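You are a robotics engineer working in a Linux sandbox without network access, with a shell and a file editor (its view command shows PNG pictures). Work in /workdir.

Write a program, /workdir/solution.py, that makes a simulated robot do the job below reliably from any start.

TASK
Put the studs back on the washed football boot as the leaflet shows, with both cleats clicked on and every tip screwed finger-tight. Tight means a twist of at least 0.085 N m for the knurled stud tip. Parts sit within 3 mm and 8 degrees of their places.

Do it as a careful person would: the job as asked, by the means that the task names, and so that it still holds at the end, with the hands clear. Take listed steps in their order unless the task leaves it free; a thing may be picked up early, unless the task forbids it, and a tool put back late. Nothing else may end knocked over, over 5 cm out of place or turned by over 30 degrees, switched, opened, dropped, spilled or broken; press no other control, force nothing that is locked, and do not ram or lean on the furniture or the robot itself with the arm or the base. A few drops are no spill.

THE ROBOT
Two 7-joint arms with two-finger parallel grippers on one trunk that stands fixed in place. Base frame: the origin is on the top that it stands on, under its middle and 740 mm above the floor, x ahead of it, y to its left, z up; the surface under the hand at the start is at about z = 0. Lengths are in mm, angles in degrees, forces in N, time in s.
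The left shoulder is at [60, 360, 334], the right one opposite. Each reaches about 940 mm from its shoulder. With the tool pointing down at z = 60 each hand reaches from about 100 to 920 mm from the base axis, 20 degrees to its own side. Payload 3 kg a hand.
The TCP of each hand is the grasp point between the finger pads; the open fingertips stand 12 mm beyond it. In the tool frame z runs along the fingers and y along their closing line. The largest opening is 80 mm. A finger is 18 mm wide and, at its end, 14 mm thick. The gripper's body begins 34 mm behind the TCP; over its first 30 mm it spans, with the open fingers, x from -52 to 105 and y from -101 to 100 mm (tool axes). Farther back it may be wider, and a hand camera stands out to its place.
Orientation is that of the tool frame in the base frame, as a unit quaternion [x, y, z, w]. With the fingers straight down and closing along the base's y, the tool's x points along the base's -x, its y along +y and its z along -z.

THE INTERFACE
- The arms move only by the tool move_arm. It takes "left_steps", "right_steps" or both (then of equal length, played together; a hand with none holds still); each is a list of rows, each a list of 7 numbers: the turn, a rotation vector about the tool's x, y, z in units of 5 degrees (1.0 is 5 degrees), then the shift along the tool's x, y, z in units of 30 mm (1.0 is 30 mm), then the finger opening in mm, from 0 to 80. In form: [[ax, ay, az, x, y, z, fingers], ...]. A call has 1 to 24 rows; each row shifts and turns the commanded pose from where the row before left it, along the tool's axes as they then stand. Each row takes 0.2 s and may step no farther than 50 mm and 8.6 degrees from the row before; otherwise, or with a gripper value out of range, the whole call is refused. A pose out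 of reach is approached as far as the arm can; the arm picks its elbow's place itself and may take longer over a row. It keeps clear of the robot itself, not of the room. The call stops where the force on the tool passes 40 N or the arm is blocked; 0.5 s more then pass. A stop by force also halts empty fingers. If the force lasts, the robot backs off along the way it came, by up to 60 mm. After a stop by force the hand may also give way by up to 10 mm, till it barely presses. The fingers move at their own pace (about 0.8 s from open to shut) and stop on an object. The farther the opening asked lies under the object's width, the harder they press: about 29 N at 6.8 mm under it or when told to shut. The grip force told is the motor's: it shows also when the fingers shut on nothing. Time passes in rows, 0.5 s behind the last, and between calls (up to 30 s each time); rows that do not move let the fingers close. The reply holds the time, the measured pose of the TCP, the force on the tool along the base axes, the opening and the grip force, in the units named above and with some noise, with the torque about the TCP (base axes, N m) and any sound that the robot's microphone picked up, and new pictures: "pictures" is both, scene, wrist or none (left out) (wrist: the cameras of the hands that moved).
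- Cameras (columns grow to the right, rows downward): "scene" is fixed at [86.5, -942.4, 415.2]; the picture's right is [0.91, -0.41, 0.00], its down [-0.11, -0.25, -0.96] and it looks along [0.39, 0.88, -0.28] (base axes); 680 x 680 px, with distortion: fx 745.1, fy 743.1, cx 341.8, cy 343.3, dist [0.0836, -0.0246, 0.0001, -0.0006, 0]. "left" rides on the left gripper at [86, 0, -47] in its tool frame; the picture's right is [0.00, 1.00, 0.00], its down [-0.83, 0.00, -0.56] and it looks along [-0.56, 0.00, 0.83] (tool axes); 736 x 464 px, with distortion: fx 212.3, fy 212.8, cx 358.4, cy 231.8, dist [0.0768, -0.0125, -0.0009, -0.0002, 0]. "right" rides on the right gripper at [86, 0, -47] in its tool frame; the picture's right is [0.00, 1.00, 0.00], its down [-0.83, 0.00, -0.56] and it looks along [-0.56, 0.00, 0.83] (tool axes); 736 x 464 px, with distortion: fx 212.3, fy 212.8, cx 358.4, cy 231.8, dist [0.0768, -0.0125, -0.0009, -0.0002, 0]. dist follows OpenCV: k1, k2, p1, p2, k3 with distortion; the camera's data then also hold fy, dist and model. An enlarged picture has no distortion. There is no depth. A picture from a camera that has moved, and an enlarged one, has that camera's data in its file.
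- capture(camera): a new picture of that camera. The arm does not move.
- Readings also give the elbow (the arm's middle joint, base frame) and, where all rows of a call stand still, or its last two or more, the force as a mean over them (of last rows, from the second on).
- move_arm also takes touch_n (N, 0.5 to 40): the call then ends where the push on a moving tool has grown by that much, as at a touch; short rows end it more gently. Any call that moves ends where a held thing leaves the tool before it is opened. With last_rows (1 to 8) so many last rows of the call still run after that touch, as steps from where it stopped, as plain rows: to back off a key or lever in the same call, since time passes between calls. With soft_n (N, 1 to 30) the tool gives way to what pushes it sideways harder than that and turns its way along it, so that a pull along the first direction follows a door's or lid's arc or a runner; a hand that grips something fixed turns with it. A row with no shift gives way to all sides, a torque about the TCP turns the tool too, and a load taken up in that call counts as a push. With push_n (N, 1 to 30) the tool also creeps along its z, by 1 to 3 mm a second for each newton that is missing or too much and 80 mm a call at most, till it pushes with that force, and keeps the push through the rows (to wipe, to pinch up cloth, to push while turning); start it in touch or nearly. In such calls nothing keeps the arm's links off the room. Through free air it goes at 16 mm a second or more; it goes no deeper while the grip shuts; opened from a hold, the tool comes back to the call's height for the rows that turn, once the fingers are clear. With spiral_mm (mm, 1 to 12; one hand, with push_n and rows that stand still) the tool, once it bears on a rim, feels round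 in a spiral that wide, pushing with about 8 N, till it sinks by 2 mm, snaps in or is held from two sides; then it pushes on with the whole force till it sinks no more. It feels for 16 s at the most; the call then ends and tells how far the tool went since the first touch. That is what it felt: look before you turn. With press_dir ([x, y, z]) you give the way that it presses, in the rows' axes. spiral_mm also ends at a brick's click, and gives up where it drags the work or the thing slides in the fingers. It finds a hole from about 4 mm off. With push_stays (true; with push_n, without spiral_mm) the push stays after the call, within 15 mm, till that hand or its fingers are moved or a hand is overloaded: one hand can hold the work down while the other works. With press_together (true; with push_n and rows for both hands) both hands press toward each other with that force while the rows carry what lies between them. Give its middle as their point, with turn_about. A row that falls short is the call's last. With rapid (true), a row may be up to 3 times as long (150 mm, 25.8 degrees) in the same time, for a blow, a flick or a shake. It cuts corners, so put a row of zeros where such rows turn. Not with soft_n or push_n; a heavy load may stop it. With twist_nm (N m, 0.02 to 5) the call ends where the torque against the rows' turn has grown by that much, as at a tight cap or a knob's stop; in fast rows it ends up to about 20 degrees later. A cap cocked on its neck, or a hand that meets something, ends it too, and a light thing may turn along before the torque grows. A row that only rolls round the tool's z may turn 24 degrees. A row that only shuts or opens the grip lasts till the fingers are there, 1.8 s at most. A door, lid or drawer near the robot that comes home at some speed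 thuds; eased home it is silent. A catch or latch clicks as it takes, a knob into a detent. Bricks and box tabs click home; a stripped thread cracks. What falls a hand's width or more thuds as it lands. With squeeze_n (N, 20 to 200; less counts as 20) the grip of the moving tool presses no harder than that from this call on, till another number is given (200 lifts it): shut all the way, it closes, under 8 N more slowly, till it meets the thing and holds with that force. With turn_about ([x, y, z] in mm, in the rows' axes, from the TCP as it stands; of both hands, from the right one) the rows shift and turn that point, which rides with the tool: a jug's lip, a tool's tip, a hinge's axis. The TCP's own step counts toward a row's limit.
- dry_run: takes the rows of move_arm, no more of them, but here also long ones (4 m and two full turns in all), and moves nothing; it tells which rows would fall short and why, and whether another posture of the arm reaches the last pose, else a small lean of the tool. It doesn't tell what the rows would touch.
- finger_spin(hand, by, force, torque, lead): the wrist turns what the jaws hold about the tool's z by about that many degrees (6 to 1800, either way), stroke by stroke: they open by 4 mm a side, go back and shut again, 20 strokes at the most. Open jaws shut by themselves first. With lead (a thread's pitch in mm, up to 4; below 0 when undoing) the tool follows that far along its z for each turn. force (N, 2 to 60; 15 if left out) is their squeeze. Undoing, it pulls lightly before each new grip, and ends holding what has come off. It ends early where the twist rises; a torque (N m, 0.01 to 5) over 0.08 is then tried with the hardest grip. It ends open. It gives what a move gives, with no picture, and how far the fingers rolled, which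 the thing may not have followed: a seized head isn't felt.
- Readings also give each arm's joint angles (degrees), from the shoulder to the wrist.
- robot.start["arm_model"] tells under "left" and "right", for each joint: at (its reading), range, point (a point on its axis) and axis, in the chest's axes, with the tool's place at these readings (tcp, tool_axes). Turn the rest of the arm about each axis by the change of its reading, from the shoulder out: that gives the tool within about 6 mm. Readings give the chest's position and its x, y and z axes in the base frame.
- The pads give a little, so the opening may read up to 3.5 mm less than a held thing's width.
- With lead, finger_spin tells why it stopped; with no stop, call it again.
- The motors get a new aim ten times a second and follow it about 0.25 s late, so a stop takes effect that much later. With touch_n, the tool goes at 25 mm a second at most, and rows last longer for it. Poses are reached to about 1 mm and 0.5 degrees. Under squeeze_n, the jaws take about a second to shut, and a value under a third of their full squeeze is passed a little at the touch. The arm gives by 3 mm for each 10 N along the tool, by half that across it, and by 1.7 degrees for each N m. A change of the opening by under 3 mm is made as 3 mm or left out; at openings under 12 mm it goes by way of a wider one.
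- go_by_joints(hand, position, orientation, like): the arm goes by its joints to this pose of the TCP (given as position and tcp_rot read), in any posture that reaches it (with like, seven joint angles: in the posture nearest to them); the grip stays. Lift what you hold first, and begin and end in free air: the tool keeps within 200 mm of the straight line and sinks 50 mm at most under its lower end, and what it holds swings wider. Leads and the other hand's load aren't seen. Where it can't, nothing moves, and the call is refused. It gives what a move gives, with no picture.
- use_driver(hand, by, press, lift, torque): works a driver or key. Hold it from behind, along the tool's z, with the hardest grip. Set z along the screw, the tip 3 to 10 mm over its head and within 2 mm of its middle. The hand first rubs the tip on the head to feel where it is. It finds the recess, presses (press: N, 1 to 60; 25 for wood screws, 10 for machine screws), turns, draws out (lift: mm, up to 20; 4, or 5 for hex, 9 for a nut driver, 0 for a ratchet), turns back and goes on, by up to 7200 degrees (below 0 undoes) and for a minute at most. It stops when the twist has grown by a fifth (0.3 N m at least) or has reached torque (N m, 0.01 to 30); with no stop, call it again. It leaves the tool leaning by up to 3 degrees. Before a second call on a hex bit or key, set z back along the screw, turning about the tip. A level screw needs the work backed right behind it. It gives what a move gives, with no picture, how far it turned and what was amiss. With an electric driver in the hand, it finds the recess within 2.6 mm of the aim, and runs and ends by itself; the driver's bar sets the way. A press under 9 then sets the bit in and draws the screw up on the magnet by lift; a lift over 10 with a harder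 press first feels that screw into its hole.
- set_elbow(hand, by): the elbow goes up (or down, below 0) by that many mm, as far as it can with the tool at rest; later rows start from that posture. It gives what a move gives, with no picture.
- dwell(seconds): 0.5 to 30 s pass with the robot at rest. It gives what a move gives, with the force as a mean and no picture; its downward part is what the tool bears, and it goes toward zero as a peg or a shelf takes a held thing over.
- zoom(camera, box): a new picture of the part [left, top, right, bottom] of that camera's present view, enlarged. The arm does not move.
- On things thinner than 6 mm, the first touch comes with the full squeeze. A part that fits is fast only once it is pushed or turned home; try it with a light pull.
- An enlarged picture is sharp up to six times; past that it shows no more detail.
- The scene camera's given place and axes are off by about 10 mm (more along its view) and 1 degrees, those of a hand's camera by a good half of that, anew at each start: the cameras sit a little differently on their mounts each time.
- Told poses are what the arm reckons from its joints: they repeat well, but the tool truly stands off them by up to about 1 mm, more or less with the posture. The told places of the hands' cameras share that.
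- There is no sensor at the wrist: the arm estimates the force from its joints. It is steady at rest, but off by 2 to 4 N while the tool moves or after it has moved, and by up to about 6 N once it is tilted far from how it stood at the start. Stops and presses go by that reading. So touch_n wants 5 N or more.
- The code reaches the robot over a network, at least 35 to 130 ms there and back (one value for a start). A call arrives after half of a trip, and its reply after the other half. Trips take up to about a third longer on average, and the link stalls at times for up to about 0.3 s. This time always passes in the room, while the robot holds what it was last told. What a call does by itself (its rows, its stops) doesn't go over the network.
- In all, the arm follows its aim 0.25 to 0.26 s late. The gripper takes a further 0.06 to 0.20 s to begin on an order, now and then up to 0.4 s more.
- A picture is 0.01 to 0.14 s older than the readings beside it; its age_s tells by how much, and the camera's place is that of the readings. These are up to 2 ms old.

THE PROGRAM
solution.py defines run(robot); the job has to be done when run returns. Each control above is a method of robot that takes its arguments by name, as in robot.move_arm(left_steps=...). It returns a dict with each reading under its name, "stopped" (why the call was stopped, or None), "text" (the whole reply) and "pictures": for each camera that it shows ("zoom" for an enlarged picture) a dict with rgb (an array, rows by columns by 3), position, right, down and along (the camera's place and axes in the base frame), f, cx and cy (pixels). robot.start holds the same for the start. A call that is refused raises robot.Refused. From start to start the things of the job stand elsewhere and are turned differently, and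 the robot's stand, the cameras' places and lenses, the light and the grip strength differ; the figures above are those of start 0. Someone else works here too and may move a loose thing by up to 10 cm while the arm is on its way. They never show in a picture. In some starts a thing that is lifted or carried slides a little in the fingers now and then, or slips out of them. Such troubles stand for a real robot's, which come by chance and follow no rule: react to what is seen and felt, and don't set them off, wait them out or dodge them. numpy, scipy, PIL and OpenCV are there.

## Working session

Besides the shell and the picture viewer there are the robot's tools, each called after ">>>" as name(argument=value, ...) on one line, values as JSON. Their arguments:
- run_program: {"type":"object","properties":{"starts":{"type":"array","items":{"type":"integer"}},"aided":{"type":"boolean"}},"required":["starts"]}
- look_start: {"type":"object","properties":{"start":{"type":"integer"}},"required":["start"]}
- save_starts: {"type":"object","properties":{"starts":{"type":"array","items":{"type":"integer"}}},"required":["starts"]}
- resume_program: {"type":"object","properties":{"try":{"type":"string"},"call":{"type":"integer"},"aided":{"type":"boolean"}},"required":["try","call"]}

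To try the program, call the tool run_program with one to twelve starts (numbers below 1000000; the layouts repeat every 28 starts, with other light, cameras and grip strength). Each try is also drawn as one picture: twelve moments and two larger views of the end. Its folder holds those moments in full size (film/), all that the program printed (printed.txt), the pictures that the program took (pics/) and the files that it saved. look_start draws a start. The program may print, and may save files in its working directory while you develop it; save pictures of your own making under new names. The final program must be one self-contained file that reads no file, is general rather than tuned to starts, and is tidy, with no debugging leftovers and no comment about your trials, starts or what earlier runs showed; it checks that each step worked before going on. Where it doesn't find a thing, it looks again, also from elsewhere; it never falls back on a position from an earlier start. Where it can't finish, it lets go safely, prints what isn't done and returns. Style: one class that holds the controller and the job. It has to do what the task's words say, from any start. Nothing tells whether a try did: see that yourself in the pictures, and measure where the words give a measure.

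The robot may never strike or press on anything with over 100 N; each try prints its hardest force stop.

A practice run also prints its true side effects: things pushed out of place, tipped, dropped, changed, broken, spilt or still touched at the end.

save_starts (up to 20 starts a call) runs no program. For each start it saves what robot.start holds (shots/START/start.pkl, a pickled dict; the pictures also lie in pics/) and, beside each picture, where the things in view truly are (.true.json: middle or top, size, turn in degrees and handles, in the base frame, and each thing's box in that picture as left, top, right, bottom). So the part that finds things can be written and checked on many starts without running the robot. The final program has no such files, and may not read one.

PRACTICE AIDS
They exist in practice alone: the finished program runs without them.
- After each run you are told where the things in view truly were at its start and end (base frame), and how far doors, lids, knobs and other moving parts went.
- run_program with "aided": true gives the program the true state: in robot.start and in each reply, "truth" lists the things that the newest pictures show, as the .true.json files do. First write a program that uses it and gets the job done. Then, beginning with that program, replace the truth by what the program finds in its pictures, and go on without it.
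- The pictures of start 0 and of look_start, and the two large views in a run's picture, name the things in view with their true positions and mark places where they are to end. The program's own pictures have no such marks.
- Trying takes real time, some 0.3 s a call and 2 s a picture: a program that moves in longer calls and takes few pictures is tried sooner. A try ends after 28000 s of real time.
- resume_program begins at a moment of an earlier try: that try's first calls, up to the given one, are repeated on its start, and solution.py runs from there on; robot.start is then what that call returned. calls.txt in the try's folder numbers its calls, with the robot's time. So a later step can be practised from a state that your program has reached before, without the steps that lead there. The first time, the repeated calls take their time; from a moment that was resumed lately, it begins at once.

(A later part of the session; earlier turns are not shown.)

```bash
cd /workdir && sed -n 520,880p job.py
```

```text
                return
            if abs(self.joints(hand) - joints).max() > 8:
                legs = self.legs(hand, goal)
        raise Trouble(f"the {hand} arm was held up on its way")

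    def sweep(self, hand, poses, **options):
        """Moves the tool through the poses, from where it is measured to be."""
        here, now = self.pose(hand)
        rows = []
        for place, axes in poses:
            spin = Rotation.from_matrix(now.T @ axes).as_rotvec(degrees=True)
            rows.append([*spin / 5, *now.T @ (place - here) / 30, self.opening[hand]])
            here, now = place, axes
        if self.call("move_arm", **{f"{hand}_steps": np.array(rows).tolist()}, **options)["stopped"] and not options:
            raise Trouble(f"the {hand} hand met something")

    def glide(self, hand, place, axes=None, step=30.0, **options):
        """Moves the tool in a straight line."""
        here, now = self.pose(hand)
        spin = Rotation.from_matrix(now.T @ (now if axes is None else axes)).as_rotvec(degrees=True)
        count = int(np.clip(np.ceil(max(np.linalg.norm(place - here) / step, np.linalg.norm(spin) / 6)), 1, 24))
        self.sweep(hand, [(here + share * (place - here), now @ Rotation.from_rotvec(share * spin, degrees=True).as_matrix())
                          for share in np.arange(1, count + 1) / count], **options)

    def fingers(self, hand, opening, **options):
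        """Opens or shuts the fingers and tells the opening that they reach."""
        self.opening[hand] = float(opening)
        self.call("move_arm", **{f"{hand}_steps": [[0.0] * 6 + [float(opening)]] * 2}, **options)
        return self.state[f"{hand}_width"]

    def best_posture(self, hand, place, axes, clearance=15.0):
        """The easiest posture for a pose that keeps its distance, with its strain, or None."""
        options = self.postures(hand, place, axes)
        if len(options):
            options = options[np.argsort(self.strain(hand, options))][::max(1, len(options) // 40)]
            gaps = self.arm_clearance(hand, options, self.parked(self.other(hand), place))
            costs = np.where(gaps > clearance, self.strain(hand, options) + np.clip(1 - gaps / 50, 0, 1), np.inf)
            if np.isfinite(costs.min()):
                return options[costs.argmin()], costs.min()
        return None

    def parked(self, hand, work):
        """The posture of an idle arm: it leans back, and turns its narrow side to work that is near its base."""
        x, y = (work - self.shoulder[hand])[:2]
        heading = np.clip(MIRROR[hand][0] * np.degrees(np.arctan2(y, x)), -35, 90) if np.hypot(x, y) < 330 else 0
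        return np.r_[heading, PARKED[1:6], np.clip(self.joints(hand)[6], -120, 60)]

    def park(self, hand, work):
        """Takes an arm out of the way of the other arm's work at a place; the other makes room first if need be."""
        goal = self.parked(hand, work)
        if abs(self.joints(hand) - goal)[:6].max() > 6:
            if self.free_air(hand, goal)[0, -1] < 12:
                self.travel(self.other(hand), self.parked(self.other(hand), AFAR))
            self.travel(hand, goal)

    # ------------------------------------------------------------------ cameras

    def lens_in_tool(self, hand):
        """A hand camera's data, with its told place and axes in the tool frame."""
        picture = self.state["pictures"][hand]
        place, axes = self.pose(hand)
        return {**picture, "hand": hand, "position": (picture["position"] - place) @ axes,
                **{key: picture[key] @ axes for key in ("right", "down", "along")}}

    def lens_at(self, hand, place, axes):
        """A hand camera's data for a pose of the tool."""
        lens = self.lens[hand]
        return {**lens, "position": place + axes @ lens["position"],
                **{key: axes @ lens[key] for key in ("right", "down", "along")}}

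    def viewpoint(self, picture, mount=None):
        """Where a picture was truly taken from: its told place and axes, corrected by the mount's error."""
        mount = self.mount[picture["hand"]] if mount is None else mount
        axes = np.array([picture["right"], picture["down"], picture["along"]]).T
        return picture["position"] + axes @ mount[:3], axes @ Rotation.from_rotvec(mount[3:], degrees=True).as_matrix()

    def project(self, picture, points, mount=None):
        """Pixels of points; those behind the camera or far outside its view come out far off the picture."""
        place, axes = self.viewpoint(picture, mount)
        seen = (points - place) @ axes
        flat = seen[..., :2] / np.maximum(seen[..., 2:], 1e-3)
        if "dist" in picture:
            k1, k2, p1, p2 = picture["dist"][:4]
            square = np.minimum((flat ** 2).sum(-1, keepdims=True), 4.5)
            flat = flat * (1 + k1 * square + k2 * square ** 2 + 2 * np.clip(flat, -2, 2) @ [[p2], [p1]]) + square * [p2, p1]
        return np.clip(flat * [picture["f"], picture.get("fy", picture["f"])] + [picture["cx"], picture["cy"]], -9e3, 9e3)

    @staticmethod
    def within(picture, pixels, border=0):
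        return ((pixels >= border) & (pixels <= np.subtract(picture["rgb"].shape[1::-1], 1 + border))).all(-1)

    def photograph(self, hand, box=None):
        """A picture of a hand's camera, or of a box in its view, without the camera's colour cast."""
        reply = self.robot.capture(camera=hand) if box is None else self.robot.zoom(camera=hand, box=box)
        picture, = reply["pictures"].values()
        return {**picture, "rgb": picture["rgb"] / self.tint[hand], "hand": hand, "opening": self.opening[hand],
                "arms": {h: self.joints(h) for h in HANDS}}

    def zoom(self, hand, points, margin):
        """An enlarged picture that shows the points with a margin around them."""
        lens = self.lens_at(hand, *self.pose(hand))
        corners = np.reshape(points, (-1, 1, 3)) + margin * np.vstack([np.eye(3), -np.eye(3)])
        pixels = self.project(lens, corners.reshape(-1, 3))
        full = np.array(lens["rgb"].shape[1::-1], float)
        size = full * np.clip((np.ptp(pixels, axis=0) / full).max(), 1 / 6, 1)
        corner = np.clip((pixels.min(0) + pixels.max(0) - size) / 2, 0, full - size)
        return self.photograph(hand, np.r_[corner, corner + size].astype(int).tolist())

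    def in_sight(self, picture, points):
        """Which points lie in the picture and are hidden neither by the room nor by the arms."""
        shown = self.within(picture, self.project(picture, points), 16)
        ends = points[shown]
        sight = self.viewpoint(picture)[0] - ends
        rays = ends[:, None] + sight[:, None] * np.linspace(0, 0.9, 45)[:, None] ** 1.5
        lens = self.lens[picture["hand"]]
        in_tool = -sight @ self.viewpoint(picture)[1] @ [lens["right"], lens["down"], lens["along"]]
        gaps = [self.room_distance(rays).min(1), self.seat_distance(rays).min(1),
                *(self.base_distance(h, rays).min(1) for h in HANDS),
                np.where(abs(in_tool[:, 1]) < -in_tool[:, 0] * (picture["opening"] / 2 + 26) / 77,
                         in_tool[:, 2] + 0.85 * in_tool[:, 0], 1)]
        for hand, joints in picture["arms"].items():
            balls, radii = (self.arm_balls if hand == picture["hand"] else self.all_balls)(hand, joints)
            offsets = balls - ends[:, None]
            shares = np.clip(np.einsum("nki,ni->nk", offsets, sight) / (sight ** 2).sum(1, keepdims=True), 0, 0.9)
            gaps.append((np.linalg.norm(offsets - shares[..., None] * sight[:, None], axis=-1) - radii).min(1))
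        shown[shown] = np.minimum.reduce(gaps) > 0
        return shown

    def sight_map(self, picture, grid):
        """Which points of a fine grid are in sight."""
        coarse = self.in_sight(picture, grid[3::6, 3::6]).astype(np.uint8)
        return cv2.resize(coarse, grid.shape[1::-1], interpolation=cv2.INTER_NEAREST) > 0

    @staticmethod
    def level_grid(middle, half, pitch):
        """A level grid of points about a middle; its rows run along y and its columns along x."""
        xs, ys = (np.arange(-round(h / pitch), round(h / pitch) + 1) * pitch for h in np.broadcast_to(half, 2))
        return np.stack([*np.meshgrid(xs, ys), np.zeros((len(ys), len(xs)))], axis=-1) + middle

    def sample(self, picture, grid, image=None):
        """The picture's colours, or the values of an image made from it, at a grid of points."""
        image = (picture["rgb"] if image is None else image).astype(np.float32)
        pixels = self.project(picture, grid).astype(np.float32)
        return cv2.remap(image, pixels, None, cv2.INTER_LINEAR, borderMode=cv2.BORDER_REPLICATE)

    def can_see(self, eye, target, margin):
        """Whether the line of sight to a part passes everything else by a margin."""
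        sight = np.linspace(target + 2 * UP, eye, 40)[1:]
        return min(self.room_distance(sight).min(), self.low_distance(sight, target).min()) > margin

    def look_at(self, hand, target, distances, attitudes, raised=0.0):
        """Takes the easiest posture in which the target shows so many degrees over the picture's middle, if there is one."""
        self.park(self.other(hand), target)
        lens, found = self.lens[hand], []
        sight = self.turn(1, raised) @ lens["along"]
        for distance, (yaw, tilt) in itertools.product(distances, attitudes):
            axes = self.attitude(yaw, tilt)
            posture = self.best_posture(hand, target - axes @ (lens["position"] + distance * sight), axes)
            if posture and self.free_air(hand, posture[0]).min() > 15:
                found.append(posture)
        if found:
            self.travel(hand, min(found, key=lambda posture: posture[1])[0])
            self.call("dwell", seconds=0.5)
        return bool(found)

    def look_down(self, hand, target, heights):
        """Brings a hand's camera about straight over the target, and tells whether it could."""
        return self.look_at(hand, target, heights, itertools.product((0, 180, -25, 25, 155, 205), (14, 22)), raised=15)

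    def handiest(self, spot):
        """The hands, first the one whose shoulder is at the easier distance from a spot."""
        return sorted(self.sole, key=lambda hand: abs(np.linalg.norm((spot - self.shoulder[hand])[:2]) - 480))

    # ------------------------------------------------------------------ the boot and the leaflet

    @staticmethod
    def greenness(rgb):
        red, green, blue = np.moveaxis(rgb.astype(np.float32), -1, 0)
        return (green - np.maximum(red, blue)) / (green + 12)

    @staticmethod
    def likeness(image, pattern):
        """Normalised correlation with an image of values from 0 to 1. A faint weave makes blank areas score 0."""
        weave = 0.02 * (np.indices(image.shape).sum(0) % 2)
        return cv2.matchTemplate(np.float32(image + weave), np.float32(pattern), cv2.TM_CCOEFF_NORMED)

    def spot_boot(self, picture):
        """The boot's (x, y, yaw) from the green patch of its sole and the brass on it, or None."""
        def brass(pose):
            windows = [self.sample(picture, self.level_grid(bush, 8, 1.0)) for bush in self.placed(BUSHES, pose)]
            return sum((window[..., 0] / (window[..., 1] + 1)).max() for window in windows)

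        grid = self.level_grid([400, 0, SOLE], (400, 700), 2.0)
        green = (self.greenness(self.sample(picture, grid)) > 0.12).astype(np.uint8)
        count, labels = cv2.connectedComponents(cv2.morphologyEx(green, cv2.MORPH_OPEN, np.ones((3, 3))))
        for points in (grid[labels == label][:, :2] for label in range(1, count)):
            (x, y), size, turned = cv2.minAreaRect(points.astype(np.float32))
            if 230 < max(size) < 280 and 75 < min(size) < 112 and 4 * len(points) > 0.6 * size[0] * size[1]:
                yaw = (turned + 90 * (size[0] < size[1])) % 180 - 90
                return np.array(max((x, y, yaw), (x, y, yaw + 180), key=brass))
        return None

    def spot_leaflet(self, picture):
        """The leaflet's (x, y, yaw) from the pattern of its green drawings, or None."""
        green = np.clip((self.greenness(picture["rgb"]) - 0.03) / 0.09, 0, 1)
        slant = np.array([[0, 1, 0], [np.cos(LEAFLET_LEAN), 0, np.sin(LEAFLET_LEAN)], [0, 0, 0]])
        pose, quality = np.array([490.0, -100, 0]), 0.0
        for pitch, ahead, aside, swing in ((8, 200, 480, 24), (3, 15, 24, 4)):
            face = self.level_grid([0, 120, 0], (216, 120), pitch)[..., None, :2]
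            pattern = np.linalg.norm((face - DRAWINGS[:, :2]) / DRAWINGS[:, 2:], axis=-1).min(-1) < 1
            strip = self.level_grid([0, 120, 0], (216 + aside, 120), pitch) @ slant
            found = []
            for shift in itertools.product(range(-ahead, ahead + 1, pitch), [0], np.arange(-swing, swing + 1, pitch / 3)):
                seen = self.sample(picture, self.placed(strip, pose + shift), green)
                match = self.likeness(seen, pattern)[0]
                foot = self.placed(np.array([0, pitch * match.argmax() - aside, 0]), pose + shift)
                found.append((match.max(), *foot[:2], pose[2] + shift[2]))
            quality, *pose = max(found)
            pose = np.array(pose)
        return pose if quality > 0.48 else None

    def get_bearings(self, hand):
        """Finds the camera's colour cast, the boot and the leaflet from high above; then calibrates the camera."""
        for x, y in ((310, -40), (380, -180), (330, 140), (250, -100)):
            if not self.look_down(hand, np.array([x, y, 0.0]), (480, 520)):
                continue
            picture = self.photograph(hand)
            table = self.level_grid([280, 0, 5], (180, 450), 8)
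            grey = np.median(self.sample(picture, table)[self.in_sight(picture, table)], axis=0)
            self.tint[hand] *= grey / grey.mean()
            picture["rgb"] /= grey / grey.mean()
            boot = self.spot_boot(picture)
            if self.leaflet is None:
                self.leaflet = self.spot_leaflet(picture)
            if boot is not None and self.leaflet is not None:
                self.boot = boot
                self.calibrate(hand)
                self.boot = self.sole[hand][:3].copy()
                leaflet = self.spot_leaflet(picture)
                self.leaflet = self.leaflet if leaflet is None else leaflet
                return
        raise Trouble(f"the {hand} camera does not find the boot and the leaflet")

    def find_boot_again(self):
        """Looks from high above where the boot stands now."""
        self.adrift = False
        for hand, (x, y) in itertools.product(HANDS, ((0, 0), (80, -60), (80, 60))):
            if self.look_down(hand, np.r_[self.boot[:2] + (x, y), 0], (480, 520)):
                boot = self.spot_boot(self.photograph(hand))
                if boot is not None:
                    shift = np.r_[(boot - self.boot)[:2], (boot - self.boot + 90)[2] % 180 - 90]
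                    for sole in [self.boot, *self.sole.values()]:
                        sole[:3] += shift * (np.linalg.norm(shift * [1, 1, 1.5]) > 5)
                    return
        raise Trouble("the boot is not to be found")

    def bush_ring(self, picture, near, reach, collared=False):
        """Where a bush's brass ring shows in the level plane through near, with the match's quality.

        Inside a collar the ring's outer edge takes on the collar's colour, so there its hole is matched.
        """
        pitch = 0.15
        red, green, _ = np.moveaxis(self.sample(picture, self.level_grid(near, reach + 6.9, pitch)), -1, 0)
        brass = np.clip(((red - green) / (red + green + 10) - 0.01) / 0.08, 0, 1)
        radius = np.linalg.norm(self.level_grid([0, 0, 0], 6.9, pitch), axis=-1)
        if collared:
            ring, hole = np.interp(radius, [2.3, 2.8, 3.5, 4.2], [0, 1, 1, 0]), np.interp(radius, [2.1, 2.6], [1, 0])
            match = cv2.matchTemplate(brass, np.float32(ring / ring.sum() - hole / hole.sum()), cv2.TM_CCORR)
        else:
            match = self.likeness(brass, np.interp(radius, [2.8, 3.1, 4.8, 5.1], [0, 1, 1, 0]))
        row, column = np.add(np.unravel_index(match[1:-1, 1:-1].argmax(), np.subtract(match.shape, 2)), 1)
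        peak = [index + 0.5 * (a - c) / min(a - 2 * b + c, -1e-6) for index, (a, b, c) in
                ((column, match[row, column - 1:column + 2]), (row, match[row - 1:row + 2, column]))]
        return near + np.r_[(np.array(peak) - (len(match) - 1) / 2) * pitch, 0], match[row, column]

    def on_sole(self, hand, points, sole=None):
        """Points of the boot's frame as this arm reckons them."""
        sole = self.sole[hand] if sole is None else sole
        return self.placed(points, sole) + sole[3] * UP

    def calibrate(self, hand):
        """Looks at the bushes from several sides to find both the sole's pose and the camera's mount."""
        self.sole[hand] = np.r_[self.boot, 0.0]
        middle = self.on_sole(hand, BUSHES.mean(0))
        heading = np.degrees(np.arctan2(*(middle - self.shoulder[hand])[1::-1]))
        sightings, views = [], 0
        for distance, swing, tilt in ((0, 0, 0), (150, -70, 25), (150, 0, 0), (150, 80, 35), (330, 160, 20), (150, 160, 5),
                                      (150, 110, -10), (150, 30, 40)):
            attitudes = itertools.product(heading + MIRROR[hand][0] * (swing + np.array([-15, 0, 15])), (tilt - 8, tilt, tilt + 8))
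            if distance and not self.look_at(hand, middle, distance + np.array([0, 30, 65]), attitudes):
                continue
            before = len(sightings)
            for group in (BUSHES[:2], BUSHES[2:]):
                picture = self.zoom(hand, self.on_sole(hand, group), 20)
                for bush in group:
                    ring, quality = self.bush_ring(picture, self.on_sole(hand, bush), 14 if views < 4 else 5)
                    if quality > 0.55:
                        sightings.append((picture, bush, self.project(picture, ring), views))
            if len(sightings) >= before + 3:
                views += 1
                error = self.adjust(hand, sightings)
                if views >= 5 and error < 0.2:
                    return
            else:
                del sightings[before:]
        if views < 4 or error > 0.4:
            del self.sole[hand]
            raise Trouble(f"the {hand} camera does not make out the bushes")

    def adjust(self, hand, sightings):
        """Fits the mount and the sole's pose to sighted bushes and tells the usual miss in mm."""
        views = sightings[-1][3] + 1

        def misses(values):
            mount, sole, wobble = values[:6], values[6:10], values[10:].reshape(views, 3)
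            seen = [(self.project(picture, self.on_sole(hand, bush, sole) + wobble[view], mount) - pixel) * 170 / picture["f"]
                    for picture, bush, pixel, view in sightings]
            return np.r_[np.ravel(seen) / 0.07, wobble.ravel() / 0.25, mount / [8, 8, 8, 1, 1, 1], sole[3] / 0.8]

        fit = least_squares(misses, np.r_[self.mount[hand], self.sole[hand], np.zeros(3 * views)], loss="soft_l1", f_scale=2)
        self.mount[hand], self.sole[hand] = fit.x[:6], fit.x[6:10]
        return 0.07 * np.median(abs(fit.fun[:2 * len(sightings)]))

    # ------------------------------------------------------------------ outlines of the turned parts

    def outline(self, picture, part, jaws=None):
        """Points (from its middle) and tangents of the edges that a part shows; jaws or a slab may hide some of them."""
        profile, middle, axis = SHAPES[part["kind"]]["profile"], part["at"], part["axis"]
        eye = self.viewpoint(picture)[0] - middle
        toward = self.unit(eye - (eye @ axis) * axis + 1e-6 * np.cross(axis, [0.6, 0.8, 0]))
        frame = np.array([toward, np.cross(axis, toward), axis])
        eye = frame @ eye
        points, tangents = [], []
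        for radius, level in profile[profile[:, 0] > 0]:
            angles = np.linspace(0, 2 * np.pi, int(7 * radius), endpoint=False)
            points.append(np.c_[radius * np.cos(angles), radius * np.sin(angles), np.full(len(angles), level)])
            tangents.append(np.c_[-np.sin(angles), np.cos(angles), 0 * angles])
        for (r0, h0), (r1, h1) in zip(profile, profile[1:]):
            cosine = (r0 + (r1 - r0) * (eye[2] - h0) / (h1 - h0)) / max(eye[0], 1e-6) if h1 > h0 else 2
            for sine in np.sqrt(1 - cosine ** 2) * np.array([1, -1]) if abs(cosine) < 1 else ():
                ends = np.array([[r0 * cosine, r0 * sine, h0], [r1 * cosine, r1 * sine, h1]])
                points.append(np.linspace(*ends, int((h1 - h0) / 0.9) + 2)[1:-1])
                tangents.append(np.tile(self.unit(ends[1] - ends[0]), (len(points[-1]), 1)))
        points, tangents = np.vstack(points), np.vstack(tangents)
        sight = points[:, None] + self.unit(eye - points)[:, None] * np.arange(0.4, 20, 0.5)[:, None]
        cells = np.clip(np.stack([sight[..., 2] + 10, np.hypot(sight[..., 0], sight[..., 1])]) * 20, 0, 399).astype(int)
        section = cv2.fillPoly(np.zeros((400, 400), np.uint8), [np.round((profile + [0, 10]) * 20).astype(np.int32)], 1)
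        hidden = cv2.erode(section, np.ones((5, 5)))[cells[0], cells[1]].any(1)
        if jaws is not None:
            place, axes, opening = jaws
            x, y, z = np.moveaxis((sight @ frame + middle - place) @ axes, -1, 0)
            hidden |= ((abs(x) < 10) & (z < FINGERTIP + 0.7) & (abs(abs(y) - opening / 2 - 7) < 7.9)).any(1)
        elif self.slab_distance(middle) < 25:
            hidden |= (self.slab_distance(sight[:, 2::4] @ frame + middle) < -0.3).any(1)
        return points[~hidden] @ frame, tangents[~hidden] @ frame

    def ribs(self, picture, part):
        """Points (from its middle) and tangents of the knurl that a tip shows in an enlarged picture."""
        axis = part["axis"]
        side = np.cross(axis, self.unit(self.viewpoint(picture)[0] - part["at"]))
        count = int(90 * np.linalg.norm(side)) * (part["kind"] == "tip")
```

```bash
cd /workdir && sed -n 880,1290p job.py
```

```text
        count = int(90 * np.linalg.norm(side)) * (part["kind"] == "tip")
        angles, side = np.linspace(-1.2, 1.2, count), self.unit(side)
        spiral = np.c_[6.85 * np.cos(angles), 6.85 * np.sin(angles), np.arange(count) * 0.382 % 1 * 6 - 1.5]
        points = spiral @ [np.cross(side, axis), side, axis]
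        points = points[self.slab_distance(points + part["at"] + 9 * np.cross(side, axis)) > 0]
        return points, np.tile(axis, (len(points), 1))

    def edges_in(self, picture, points, tangents):
        """Pixels and normals of edge points."""
        pixels, ahead = self.project(picture, np.array([points, points + 0.1 * tangents]))
        return pixels, self.unit(ahead - pixels)[:, ::-1] * [1, -1]

    def scale_at(self, picture, point):
        """Pixels to the millimetre at a point."""
        place, axes = self.viewpoint(picture)
        return picture["f"] / max((point - place) @ axes[:, 2], 1.0)

    def cut_out(self, picture, point, radius, scale):
        """The part of an enlarged picture around a point, at no more than so many pixels to the millimetre."""
        factor = min(1.0, scale / self.scale_at(picture, point))
        rgb = cv2.resize(picture["rgb"], None, fx=factor, fy=factor, interpolation=cv2.INTER_AREA)
        half = int(1.3 * radius * factor * self.scale_at(picture, point)) + 1
        left, top = np.round(factor * self.project(picture, point)) - half
        rgb = cv2.warpAffine(rgb, np.array([[1, 0, -left], [0, 1, -top]]), (2 * half, 2 * half), borderMode=cv2.BORDER_REPLICATE)
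        return {**picture, "rgb": rgb, "f": picture["f"] * factor,
                "cx": (picture["cx"] + 0.5) * factor - 0.5 - left, "cy": (picture["cy"] + 0.5) * factor - 0.5 - top}

    @staticmethod
    def slopes(rgb, blur):
        """Colour gradients across and down a picture, as shares of the brightness."""
        smooth = np.log(cv2.GaussianBlur(rgb.astype(np.float32), (0, 0), blur) + 20)
        return [cv2.Sobel(smooth, cv2.CV_32F, dx, 1 - dx) * blur / 8 for dx in (1, 0)]

    @staticmethod
    def edge_strength(across, down, normals):
        """From 0 to 1, how well gradients bear out edges with these normals."""
        with_normal = np.linalg.norm(across * normals[..., :1] + down * normals[..., 1:], axis=-1)
        with_edge = np.linalg.norm(across * normals[..., 1:] - down * normals[..., :1], axis=-1)
        clear = np.maximum(with_normal - with_edge, 0)
        return clear / (clear + 0.04)

    def borne_out(self, picture, slopes, points, tangents):
        """From 0 to 1, how well a picture's gradients bear out each of these edge points."""
        pixels, normals = self.edges_in(picture, points, tangents)
        across, down = (cv2.remap(slope, pixels[None].astype(np.float32), None, cv2.INTER_LINEAR)[0] for slope in slopes)
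        return self.edge_strength(across, down, normals)

    def search(self, picture, guesses, reach, jaws=None, plane=np.eye(3)[:2], ribbed=False):
        """Each guess moved, within reach in a plane, to where its outline fits best; the best comes first."""
        shifts = self.level_grid([0, 0, 0], reach, 0.35).reshape(-1, 3)[:, :2]
        shifts = shifts[np.linalg.norm(shifts, axis=1) <= reach] @ plane
        picture = self.cut_out(picture, guesses[0]["at"], reach + 16, 3.5)
        across, down = self.slopes(picture["rgb"], 1.1)
        maps = [self.edge_strength(across, down, np.array([np.cos(a), np.sin(a)])) for a in np.arange(12) * np.pi / 12]
        border = 20
        maps = np.pad(np.array(maps, np.float32), [(0, 0), (border, border), (border, border)])
        moved = self.project(picture, guesses[0]["at"] + shifts) - self.project(picture, guesses[0]["at"])
        span = int(abs(moved).max()) + 2
        columns, rows = np.round(moved).astype(int).T + span
        found = []
        for guess in guesses:
            edges = [self.outline(picture, guess, jaws), *[self.ribs(picture, guess)] * ribbed]
            points, tangents = map(np.vstack, zip(*edges))
            pixels, normals = self.edges_in(picture, points + guess["at"], tangents)
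            total = np.zeros((2 * span + 1, 2 * span + 1), np.float32)
            bins = np.round(np.arctan2(normals[:, 1], normals[:, 0]) * 12 / np.pi).astype(int) % 12
            for (column, row), facing in zip(np.round(pixels).astype(int) + border - span, bins):
                window = maps[facing, max(row, 0):row + len(total), max(column, 0):column + len(total)]
                if window.shape == total.shape:
                    total += window
            score = total[rows, columns] / max(len(pixels), 20)
            found.append({**guess, "at": guess["at"] + shifts[score.argmax()], "fit": score.max()})
        return sorted(found, key=lambda part: -part["fit"])

    def refine(self, picture, part, play, hinge=None, jaws=None):
        """The part's pose fitted finely; play holds its likely shifts as rows, and it may turn about the hinge."""
        freedoms = 3 + (hinge is not None)
        values, sizes = np.zeros(freedoms), np.linalg.norm(play, axis=1)

        def posed(values):
            spin = Rotation.from_rotvec(np.zeros(3) if hinge is None else hinge * values[3] * 8, degrees=True)
            return part["at"] + values[:3] @ self.unit(play), spin.as_matrix()

        def fit(values):
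            middle, spin = posed(values)
            return self.borne_out(picture, slopes, middle + points @ spin.T, tangents @ spin.T).mean()

        for blur in (0.3, 0.15):
            middle, spin = posed(values)
            points, tangents = np.array(self.outline(picture, {**part, "at": middle, "axis": spin @ part["axis"]}, jaws)) @ spin
            if len(points) < 10:
                return {**part, "fit": 0.0}
            slopes = self.slopes(picture["rgb"], max(0.9, blur * self.scale_at(picture, middle)))
            simplex = np.vstack([values, values + 1.5 * blur * np.eye(freedoms)])
            values = minimize(lambda v: 0.01 * ((v[:3] / sizes) ** 2).sum() - fit(v), values, method="Nelder-Mead",
                              options={"initial_simplex": simplex, "xatol": 0.02, "fatol": 1e-3}).x
        middle, spin = posed(values)
        return {**part, "at": middle, "axis": spin @ part["axis"], "fit": fit(values)}

    # ------------------------------------------------------------------ the survey of the table

    def table_grid(self, level, pitch):
        return self.level_grid([self.boot[0] / 2 + 210, self.boot[1], level], (self.boot[0] / 2 + 190, 590), pitch)

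    @staticmethod
    def hues(rgb):
        """Masks of the blue, the orange and the colourless pixels, and how brown each pixel is."""
        red, green, blue = np.moveaxis(np.log(rgb + 6), -1, 0)
        return {"cleat": blue - red > 0.55, "orange": red - green > 0.5, "grey": abs(red - blue) < 0.25,
                "brown": np.clip(np.minimum(red - blue, 5 * (red - green)), 0, 0.6)}

    def tiles(self, spot):
        """Enlarged pictures of the table around a spot, by whichever hand can look down on it."""
        for hand in self.handiest(spot):
            if self.look_down(hand, spot, (400, 440)):
                return [self.photograph(hand, [left, top, left + 250, top + 157]) for top in (24, 165) for left in (121, 355)]
        return []

    def find_boards(self, pictures):
        """Notes the poses of the boards that the pictures show in full. Glare makes wood pale, so several shades are tried."""
        grid = self.table_grid(0, 1.0)
        sights = [self.sight_map(picture, grid + 15 * UP) for picture in pictures]
        for name, (length, width, height) in BOARDS.items():
            brown = sum(shown * np.minimum(*(self.hues(self.sample(picture, grid + level * UP))["brown"] for level in (0, height)))
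                        for picture, shown in zip(pictures, sights))
            for shade in (0.14, 0.4, 0.2, 0.3):
                wood = cv2.morphologyEx((brown > shade * sum(sights)).astype(np.uint8), cv2.MORPH_OPEN, np.ones((5, 5)))
                for contour in cv2.findContours(wood, cv2.RETR_EXTERNAL, cv2.CHAIN_APPROX_NONE)[0]:
                    middle, size, turned = cv2.minAreaRect(contour)
                    if (abs(max(size) - length) < 10 and abs(min(size) - width) < 10
                            and cv2.contourArea(contour) > 0.7 * length * width):
                        self.boards[name] = np.r_[grid[0, 0, :2] + middle, turned + 90 * (size[0] < size[1])]

    def ground(self, point):
        """The level that a part at this place stands on: the sole, a pin's shoulder, a slab or the table."""
        if point[2] > 100:
            return DECK
        if (np.linalg.norm((self.pins() - point)[:, :2], axis=1) < 13).any():
            return PINS[0, 2]
        for pose, size in self.slabs():
            if (abs(self.local(point, pose)[:2]) < np.divide(size[:2], 2)).all():
                return size[2]
        return 0.0

    def round_spots(self, picture, grid):
        """Places on a grid where the picture has edges all around, as a small part has, each with its roundness."""
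        pitch = np.linalg.norm(grid[0, 1] - grid[0, 0])
        shown = self.sight_map(picture, grid)
        if not shown.any():
            return []
        left, top, width, height = cv2.boundingRect(shown.astype(np.uint8))
        grid, shown = (whole[max(top - 15, 0):top + height + 15, max(left - 15, 0):left + width + 15] for whole in (grid, shown))
        across, down = self.slopes(self.sample(picture, grid), 1.5)
        sides = []
        for normal in np.exp(2j * np.pi * np.arange(12) / 12):
            spoke = np.zeros((27, 27), np.uint8)
            for step in np.arange(4.5, 10, 0.4) * normal / pitch:
                spoke[13 + round(step.imag), 13 + round(step.real)] = 1
            strength = self.edge_strength(across, down, np.array([normal.real, normal.imag]))
            sides.append(cv2.dilate(strength, spoke, borderValue=0))
        roundness = cv2.GaussianBlur(np.sort(sides, axis=0)[1:7].mean(0), (0, 0), 2)
        peaks = shown & (roundness > 0.47) & (roundness == cv2.dilate(roundness, np.ones((21, 21))))
        return zip(grid[peaks], roundness[peaks])

    def stances(self, kind, spot, step):
        """The ways in which a part can rest at a spot, the upright one first."""
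        axes = [self.turn(2, heading) @ self.turn(1, tilt) @ UP for tilt in SHAPES[kind]["tilts"]
                for heading in (range(0, 360, step) if tilt % 180 else [0])]
        return [self.resting(kind, spot, axis) for axis in axes]

    def resting(self, kind, spot, axis):
        """A part with this axis that rests on the ground at a spot."""
        part = {"kind": kind, "at": np.r_[spot[:2], 0.0], "axis": axis}
        return {**part, "at": part["at"] + (self.ground(spot) - self.underside(part)) * UP}

    @staticmethod
    def underside(part):
        """The height of a part's lowest point."""
        radius, level = SHAPES[part["kind"]]["profile"].T
        upright = part["axis"][2]
        return part["at"][2] + (level * upright - radius * np.sqrt(max(1 - upright ** 2, 0))).min()

    @staticmethod
    def tilt_of(part):
        return int(round(np.degrees(np.arccos(np.clip(part["axis"][2], -1, 1)))))

    def kinds_at(self, picture, spot):
        """The kinds of part that the colours around a spot allow."""
        shares = {name: mask.mean() for name, mask in self.hues(self.sample(picture, self.level_grid(spot, 8, 0.6))).items()}
        grey = ["white"] if self.ground(spot) == PINS[0, 2] else ["tip", "white"]
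        return [kind for kind in ("cleat", "orange") if shares[kind] > 0.15] or grey * int(shares["grey"] > 0.2)

    def is_fixture(self, spot):
        """Whether what shows at a spot is a seat, a bolt of the stand or a part of the robot."""
        fittings = self.placed(np.vstack([BOLTS, SEATS + 3 * UP]), self.boot)
        return cdist([spot], fittings).min() < 12 or self.base_room(spot) < 0

    def parts_in(self, picture, grid):
        """The parts that a picture from high above shows on a grid. It can't tell how they rest, so they count as upright."""
        eye = self.viewpoint(picture)[0]
        found = []
        for spot, roundness in self.round_spots(picture, grid):
            if self.is_fixture(spot) or spot[2] > SOLE and self.boot_distance(spot[None] - 20 * UP)[0] > -3:
                continue
            spot = spot + (eye - spot) * (self.ground(spot) + 7 - spot[2]) / (eye[2] - spot[2])
            guesses = [part for kind in self.kinds_at(picture, spot) for part in self.stances(kind, spot, 45)]
            if guesses:
                best = max(self.search(picture, guesses, 10), key=lambda part: part["fit"] - self.tilt_of(part) % 180 / 900
                           * (part["kind"] != "tip"))
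                if best["fit"] > 0.4:
                    found.append({**self.resting(best["kind"], best["at"], UP), "merit": best["fit"] + roundness})
        return found

    def survey(self, spots):
        """Looks down on table and sole around the spots, lists the boards and parts, and inspects the new parts."""
        pictures = [picture for spot in spots for picture in self.tiles(np.r_[spot[:2], 0])]
        self.find_boards(pictures)
        grids = self.table_grid(12, 0.8), self.placed(self.level_grid([0, 0, DECK + 7], (60, 140), 0.8), self.boot)
        around = 15 * np.array([[1, 1, 0], [1, -1, 0], [-1, 1, 0], [-1, -1, 0]])
        found = [part for part in self.loose
                 if part["merit"] == SURE or not any(self.in_sight(p, part["at"] + around).all() for p in pictures)]
        found += [part for picture in pictures for grid in grids for part in self.parts_in(picture, grid)]
        found.sort(key=lambda part: -part["merit"])
        self.loose = []
        for part in found:
            others = self.loose + self.blanks * int(part["merit"] < 1.35)
            if all(np.linalg.norm((part["at"] - other["at"]) * [1, 1, 0.25]) > 15 for other in others):
                self.loose.append(part)
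        for part in sorted(self.loose, key=lambda part: part["at"][1]):
            if part["merit"] < SURE and (part["merit"] < 1.35 or self.ground(part["at"]) != PINS[0, 2]):
                self.inspect(part)

    def look_around(self):
        """Looks for parts ever further afield, and also under the boot; it yields after each round."""
        for lookouts in LOOKOUTS:
            yield self.survey(self.boot[:2] + lookouts)
            if lookouts is LOOKOUTS[0]:
                yield [self.inspect(self.resting("tip", nook, UP)) for nook in self.placed(NOOKS, self.boot)]

    def take_stock(self):
        """Looks around till both boards and all the parts are listed."""
        for _ in self.look_around():
            missing = Counter(kind for kind, _ in STEPS) - Counter(part["kind"] for part in self.loose)
            if len(self.boards) == len(BOARDS) and not missing:
                return

    def inspect(self, part):
        """Examines a part from a distance, if a camera can be brought to see it."""
        sight = self.lens["left"]["along"]
        attitudes = [attitude for attitude in itertools.product(range(0, 360, 30), (-15, 0, 15))
                     if self.can_see(part["at"] - 200 * self.attitude(*attitude) @ sight, part["at"], 6)]
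        for hand in self.handiest(part["at"]):
            if self.look_at(hand, part["at"], (190, 280), attitudes):
                self.examine(hand, part)
                return

    def examine(self, hand, listed):
        """Looks closely at a listed part and lists it anew. Tells what it is and how it rests, or None if it is gone."""
        def credit(part):
            points, tangents = self.ribs(picture, part)
            knurl = (self.borne_out(picture, slopes, points + part["at"], tangents) - 0.2).sum() / 225 if len(points) else 0
            return part["fit"] + knurl - 0.06 * (part["kind"] == "white")

        picture = self.zoom(hand, listed["at"], 24)
        self.loose = [known for known in self.loose if known is not listed]
        guesses = [guess for kind in self.kinds_at(picture, listed["at"]) for guess in self.stances(kind, listed["at"], 12)]
        ranked = self.search(picture, guesses, 12, ribbed=True) if guesses else []
        likeliest = {(guess["kind"], self.tilt_of(guess)): guess for guess in ranked[::-1]}
        picture = self.cut_out(picture, listed["at"], 24, 8)
        slopes = self.slopes(picture["rgb"], max(0.9, 0.2 * self.scale_at(picture, listed["at"])))
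        fitted = [self.refine(picture, guess, np.diag([3, 3, 0.1]), UP if self.tilt_of(guess) % 180 else None)
                  for guess in ranked[1:6] + list(likeliest.values())]
        known = 0.04 * (listed.get("merit") == SURE)
        best = max(fitted, key=lambda part: credit(part) + known * self.alike(part, listed), default=None)
        if best is None or credit(best) < 0.38 or self.is_fixture(best["at"]):
            self.blanks.append(listed)
            return None
        if best["kind"] in ("orange", "white") and best["axis"] @ listed["axis"] < -0.5:
            best["axis"] = -best["axis"]
        self.loose = [known for known in self.loose if np.linalg.norm(known["at"] - best["at"]) > 11]
        self.loose.append({**self.resting(best["kind"], best["at"], best["axis"]), "merit": SURE})
        return self.loose[-1]

    @staticmethod
    def alike(first, second):
        """Whether two parts are of one kind and rest the same way."""
        return first["kind"] == second["kind"] and first["axis"] @ second["axis"] > 0.96

    # ------------------------------------------------------------------ ways in and out

    def leeway(self, places, axes, opening, spare):
        """The hand's least distances, at each place, to the tall things and to the table and the low things."""
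        points = self.hand_points(opening) @ axes.T + places[:, None]
        room, bases, seats, low = self.distances(points, spare)
        return np.minimum(room, bases), np.minimum.reduce([seats, low, points[:, :len(self.shell), 2].min(1) - 2])

    @staticmethod
    def crampedness(tall, low):
        return 10 * np.exp(-tall.min() / 4) + 4 * np.exp(-low.min() / 2.5)

    def way_out(self, place, axes, veer=0):
        """Places that lead a little up from a pose, and then back along the tool or veering off that line."""
        return np.vstack([place, place + 8 * UP + np.outer(range(0, 170, 14), self.unit(veer - axes[:, 2]))])

    def way_in(self, place, axes, opening, spare, veer=0):
        """The way between free air and a pose near the table, with its cost, or None.

        The shapes of the tall things are drawn with some spare, which the way may use up.
        """
        places = self.way_out(place, axes, veer)
        for count in (1, len(places)):
            tall, low = self.leeway(places[:count], axes, opening, spare)
            if tall[:5].min() < -4 or low[:5].min() < 0:
                return None
        free = np.logical_and.accumulate((tall >= min(*tall[:5], 6)) & (low >= min(*low[:5], 3)))
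        return {"places": places[free], "axes": axes, "opening": opening, "veer": veer,
                "room": np.minimum(tall, low + 5)[free], "cost": self.crampedness(tall[free], low[free])}

    def reach(self, hand, way):
        """The plan for an arm to come in along a way from the roomiest place on it that it can follow, or None."""
        posture = self.best_posture(hand, way["places"][0], way["axes"], clearance=8)
        if posture is None:
            return None
        chain = self.follow(hand, posture[0], [(place, way["axes"]) for place in way["places"][1:]])
        gaps = self.arm_clearance(hand, chain, self.parked(self.other(hand), way["places"][0]))
        room = np.minimum(np.minimum(way["room"][:len(chain)], gaps), 28)[np.logical_and.accumulate(gaps > 8)]
        if room[4:].max(initial=0) < 9:
            return None
        door = 4 + (room - 0.5 * np.arange(len(room)))[4:].argmax()
        alike = sum(plan["hand"] == hand and np.linalg.norm(plan["places"][0] - way["places"][0]) < 30
                    and self.angle_between(plan["axes"], way["axes"]) < 30 for plan in self.failed)
        return {**way, "hand": hand, "places": way["places"][:door + 1], "inmost": chain[0], "door": chain[door],
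                "cost": way["cost"] + posture[1] + (28 - room[door]) / 20 + 2 * alike ** 2}

    def best_plan(self, hand, ways):
        """The cheapest plan along any of the ways, or None."""
        best = None
        for way in sorted(filter(None, ways), key=lambda way: way["cost"]):
            if best and best["cost"] < way["cost"] + 0.3:
                break
            best = min(filter(None, (best, self.reach(hand, way))), key=lambda plan: plan["cost"], default=None)
        return best

    def enter(self, plan):
        """Brings the tool in along a plan, till it is a short way from the end."""
        hand, self.underway = plan["hand"], plan
        self.park(self.other(hand), plan["places"][0])
        self.travel(hand, plan["door"])
        self.inside[hand] = plan
        self.glide(hand, plan["places"][4], plan["axes"])

    def leave(self, hand):
        """Takes the tool back out into free air."""
        plan = self.inside[hand]
        if plan:
            self.ease(hand)
            place = self.pose(hand)[0]
            if place[2] < plan["places"][1][2]:
                self.glide(hand, place + 9 * UP)
            self.glide(hand, plan["places"][-1])
            self.inside[hand] = None

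    def ease(self, hand):
        """Backs off upward till the tool no longer presses."""
        for _ in range(3):
            push = self.state[f"{hand}_ft_force"][2]
            if push > 5:
                self.glide(hand, self.pose(hand)[0] + 0.33 * push * UP)

    def settle(self, hand, place, axes=None):
        """Moves the tool to a pose in free air, and trims what the joints' friction leaves."""
        for _ in range(4):
            self.glide(hand, place, axes)
            if np.linalg.norm((self.pose(hand)[0] - place)[:2]) < 0.35:
                break

    def descend(self, hand, place, heights):
        """Lowers the tool toward a place till it touches, in steps that each trim what the joints' friction has left."""
        for height in heights:
            self.glide(hand, place + height * UP, step=2, touch_n=9)
            if self.state["stopped"]:
                break

    def feel_down(self, hand, level):
        """Lowers the tool gently to a level or till it touches."""
        self.glide(hand, np.r_[self.pose(hand)[0][:2], level], step=1, touch_n=6)

    # ------------------------------------------------------------------ gripping and regripping

    def in_tool(self, part, place, axes):
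        return {**part, "at": (part["at"] - place) @ axes, "axis": part["axis"] @ axes}

    def between_pads(self, part, place, axes):
        """A part in the tool frame, once the pads have centred it and turned it square."""
        held = self.in_tool(part, place, axes)
        square = [1, 0, 1] if abs(held["axis"][1]) < 0.75 else [0, 1, 0]
        return {**held, "at": held["at"] * [1, 0, 1], "axis": self.unit(held["axis"] * square)}

    def in_room(self, held, place, axes):
        return {**held, "at": place + axes @ held["at"], "axis": axes @ held["axis"]}

    @staticmethod
    def lean_of(held):
        """The tilt of the tool at which a held part stands upright."""
        return np.degrees(np.arctan2(held["axis"][0], -held["axis"][2]))

    @staticmethod
    def pad_depth(axes, opening):
        """How far the open fingers' lowest corner lies under the TCP."""
        corners = np.array([[-9, 0, 10], [-7, 0, FINGERTIP], [7, 0, FINGERTIP], [9, 0, 10]])
        return -(corners @ axes[2]).min() + abs(axes[2, 1]) * (opening / 2 + 14)
```

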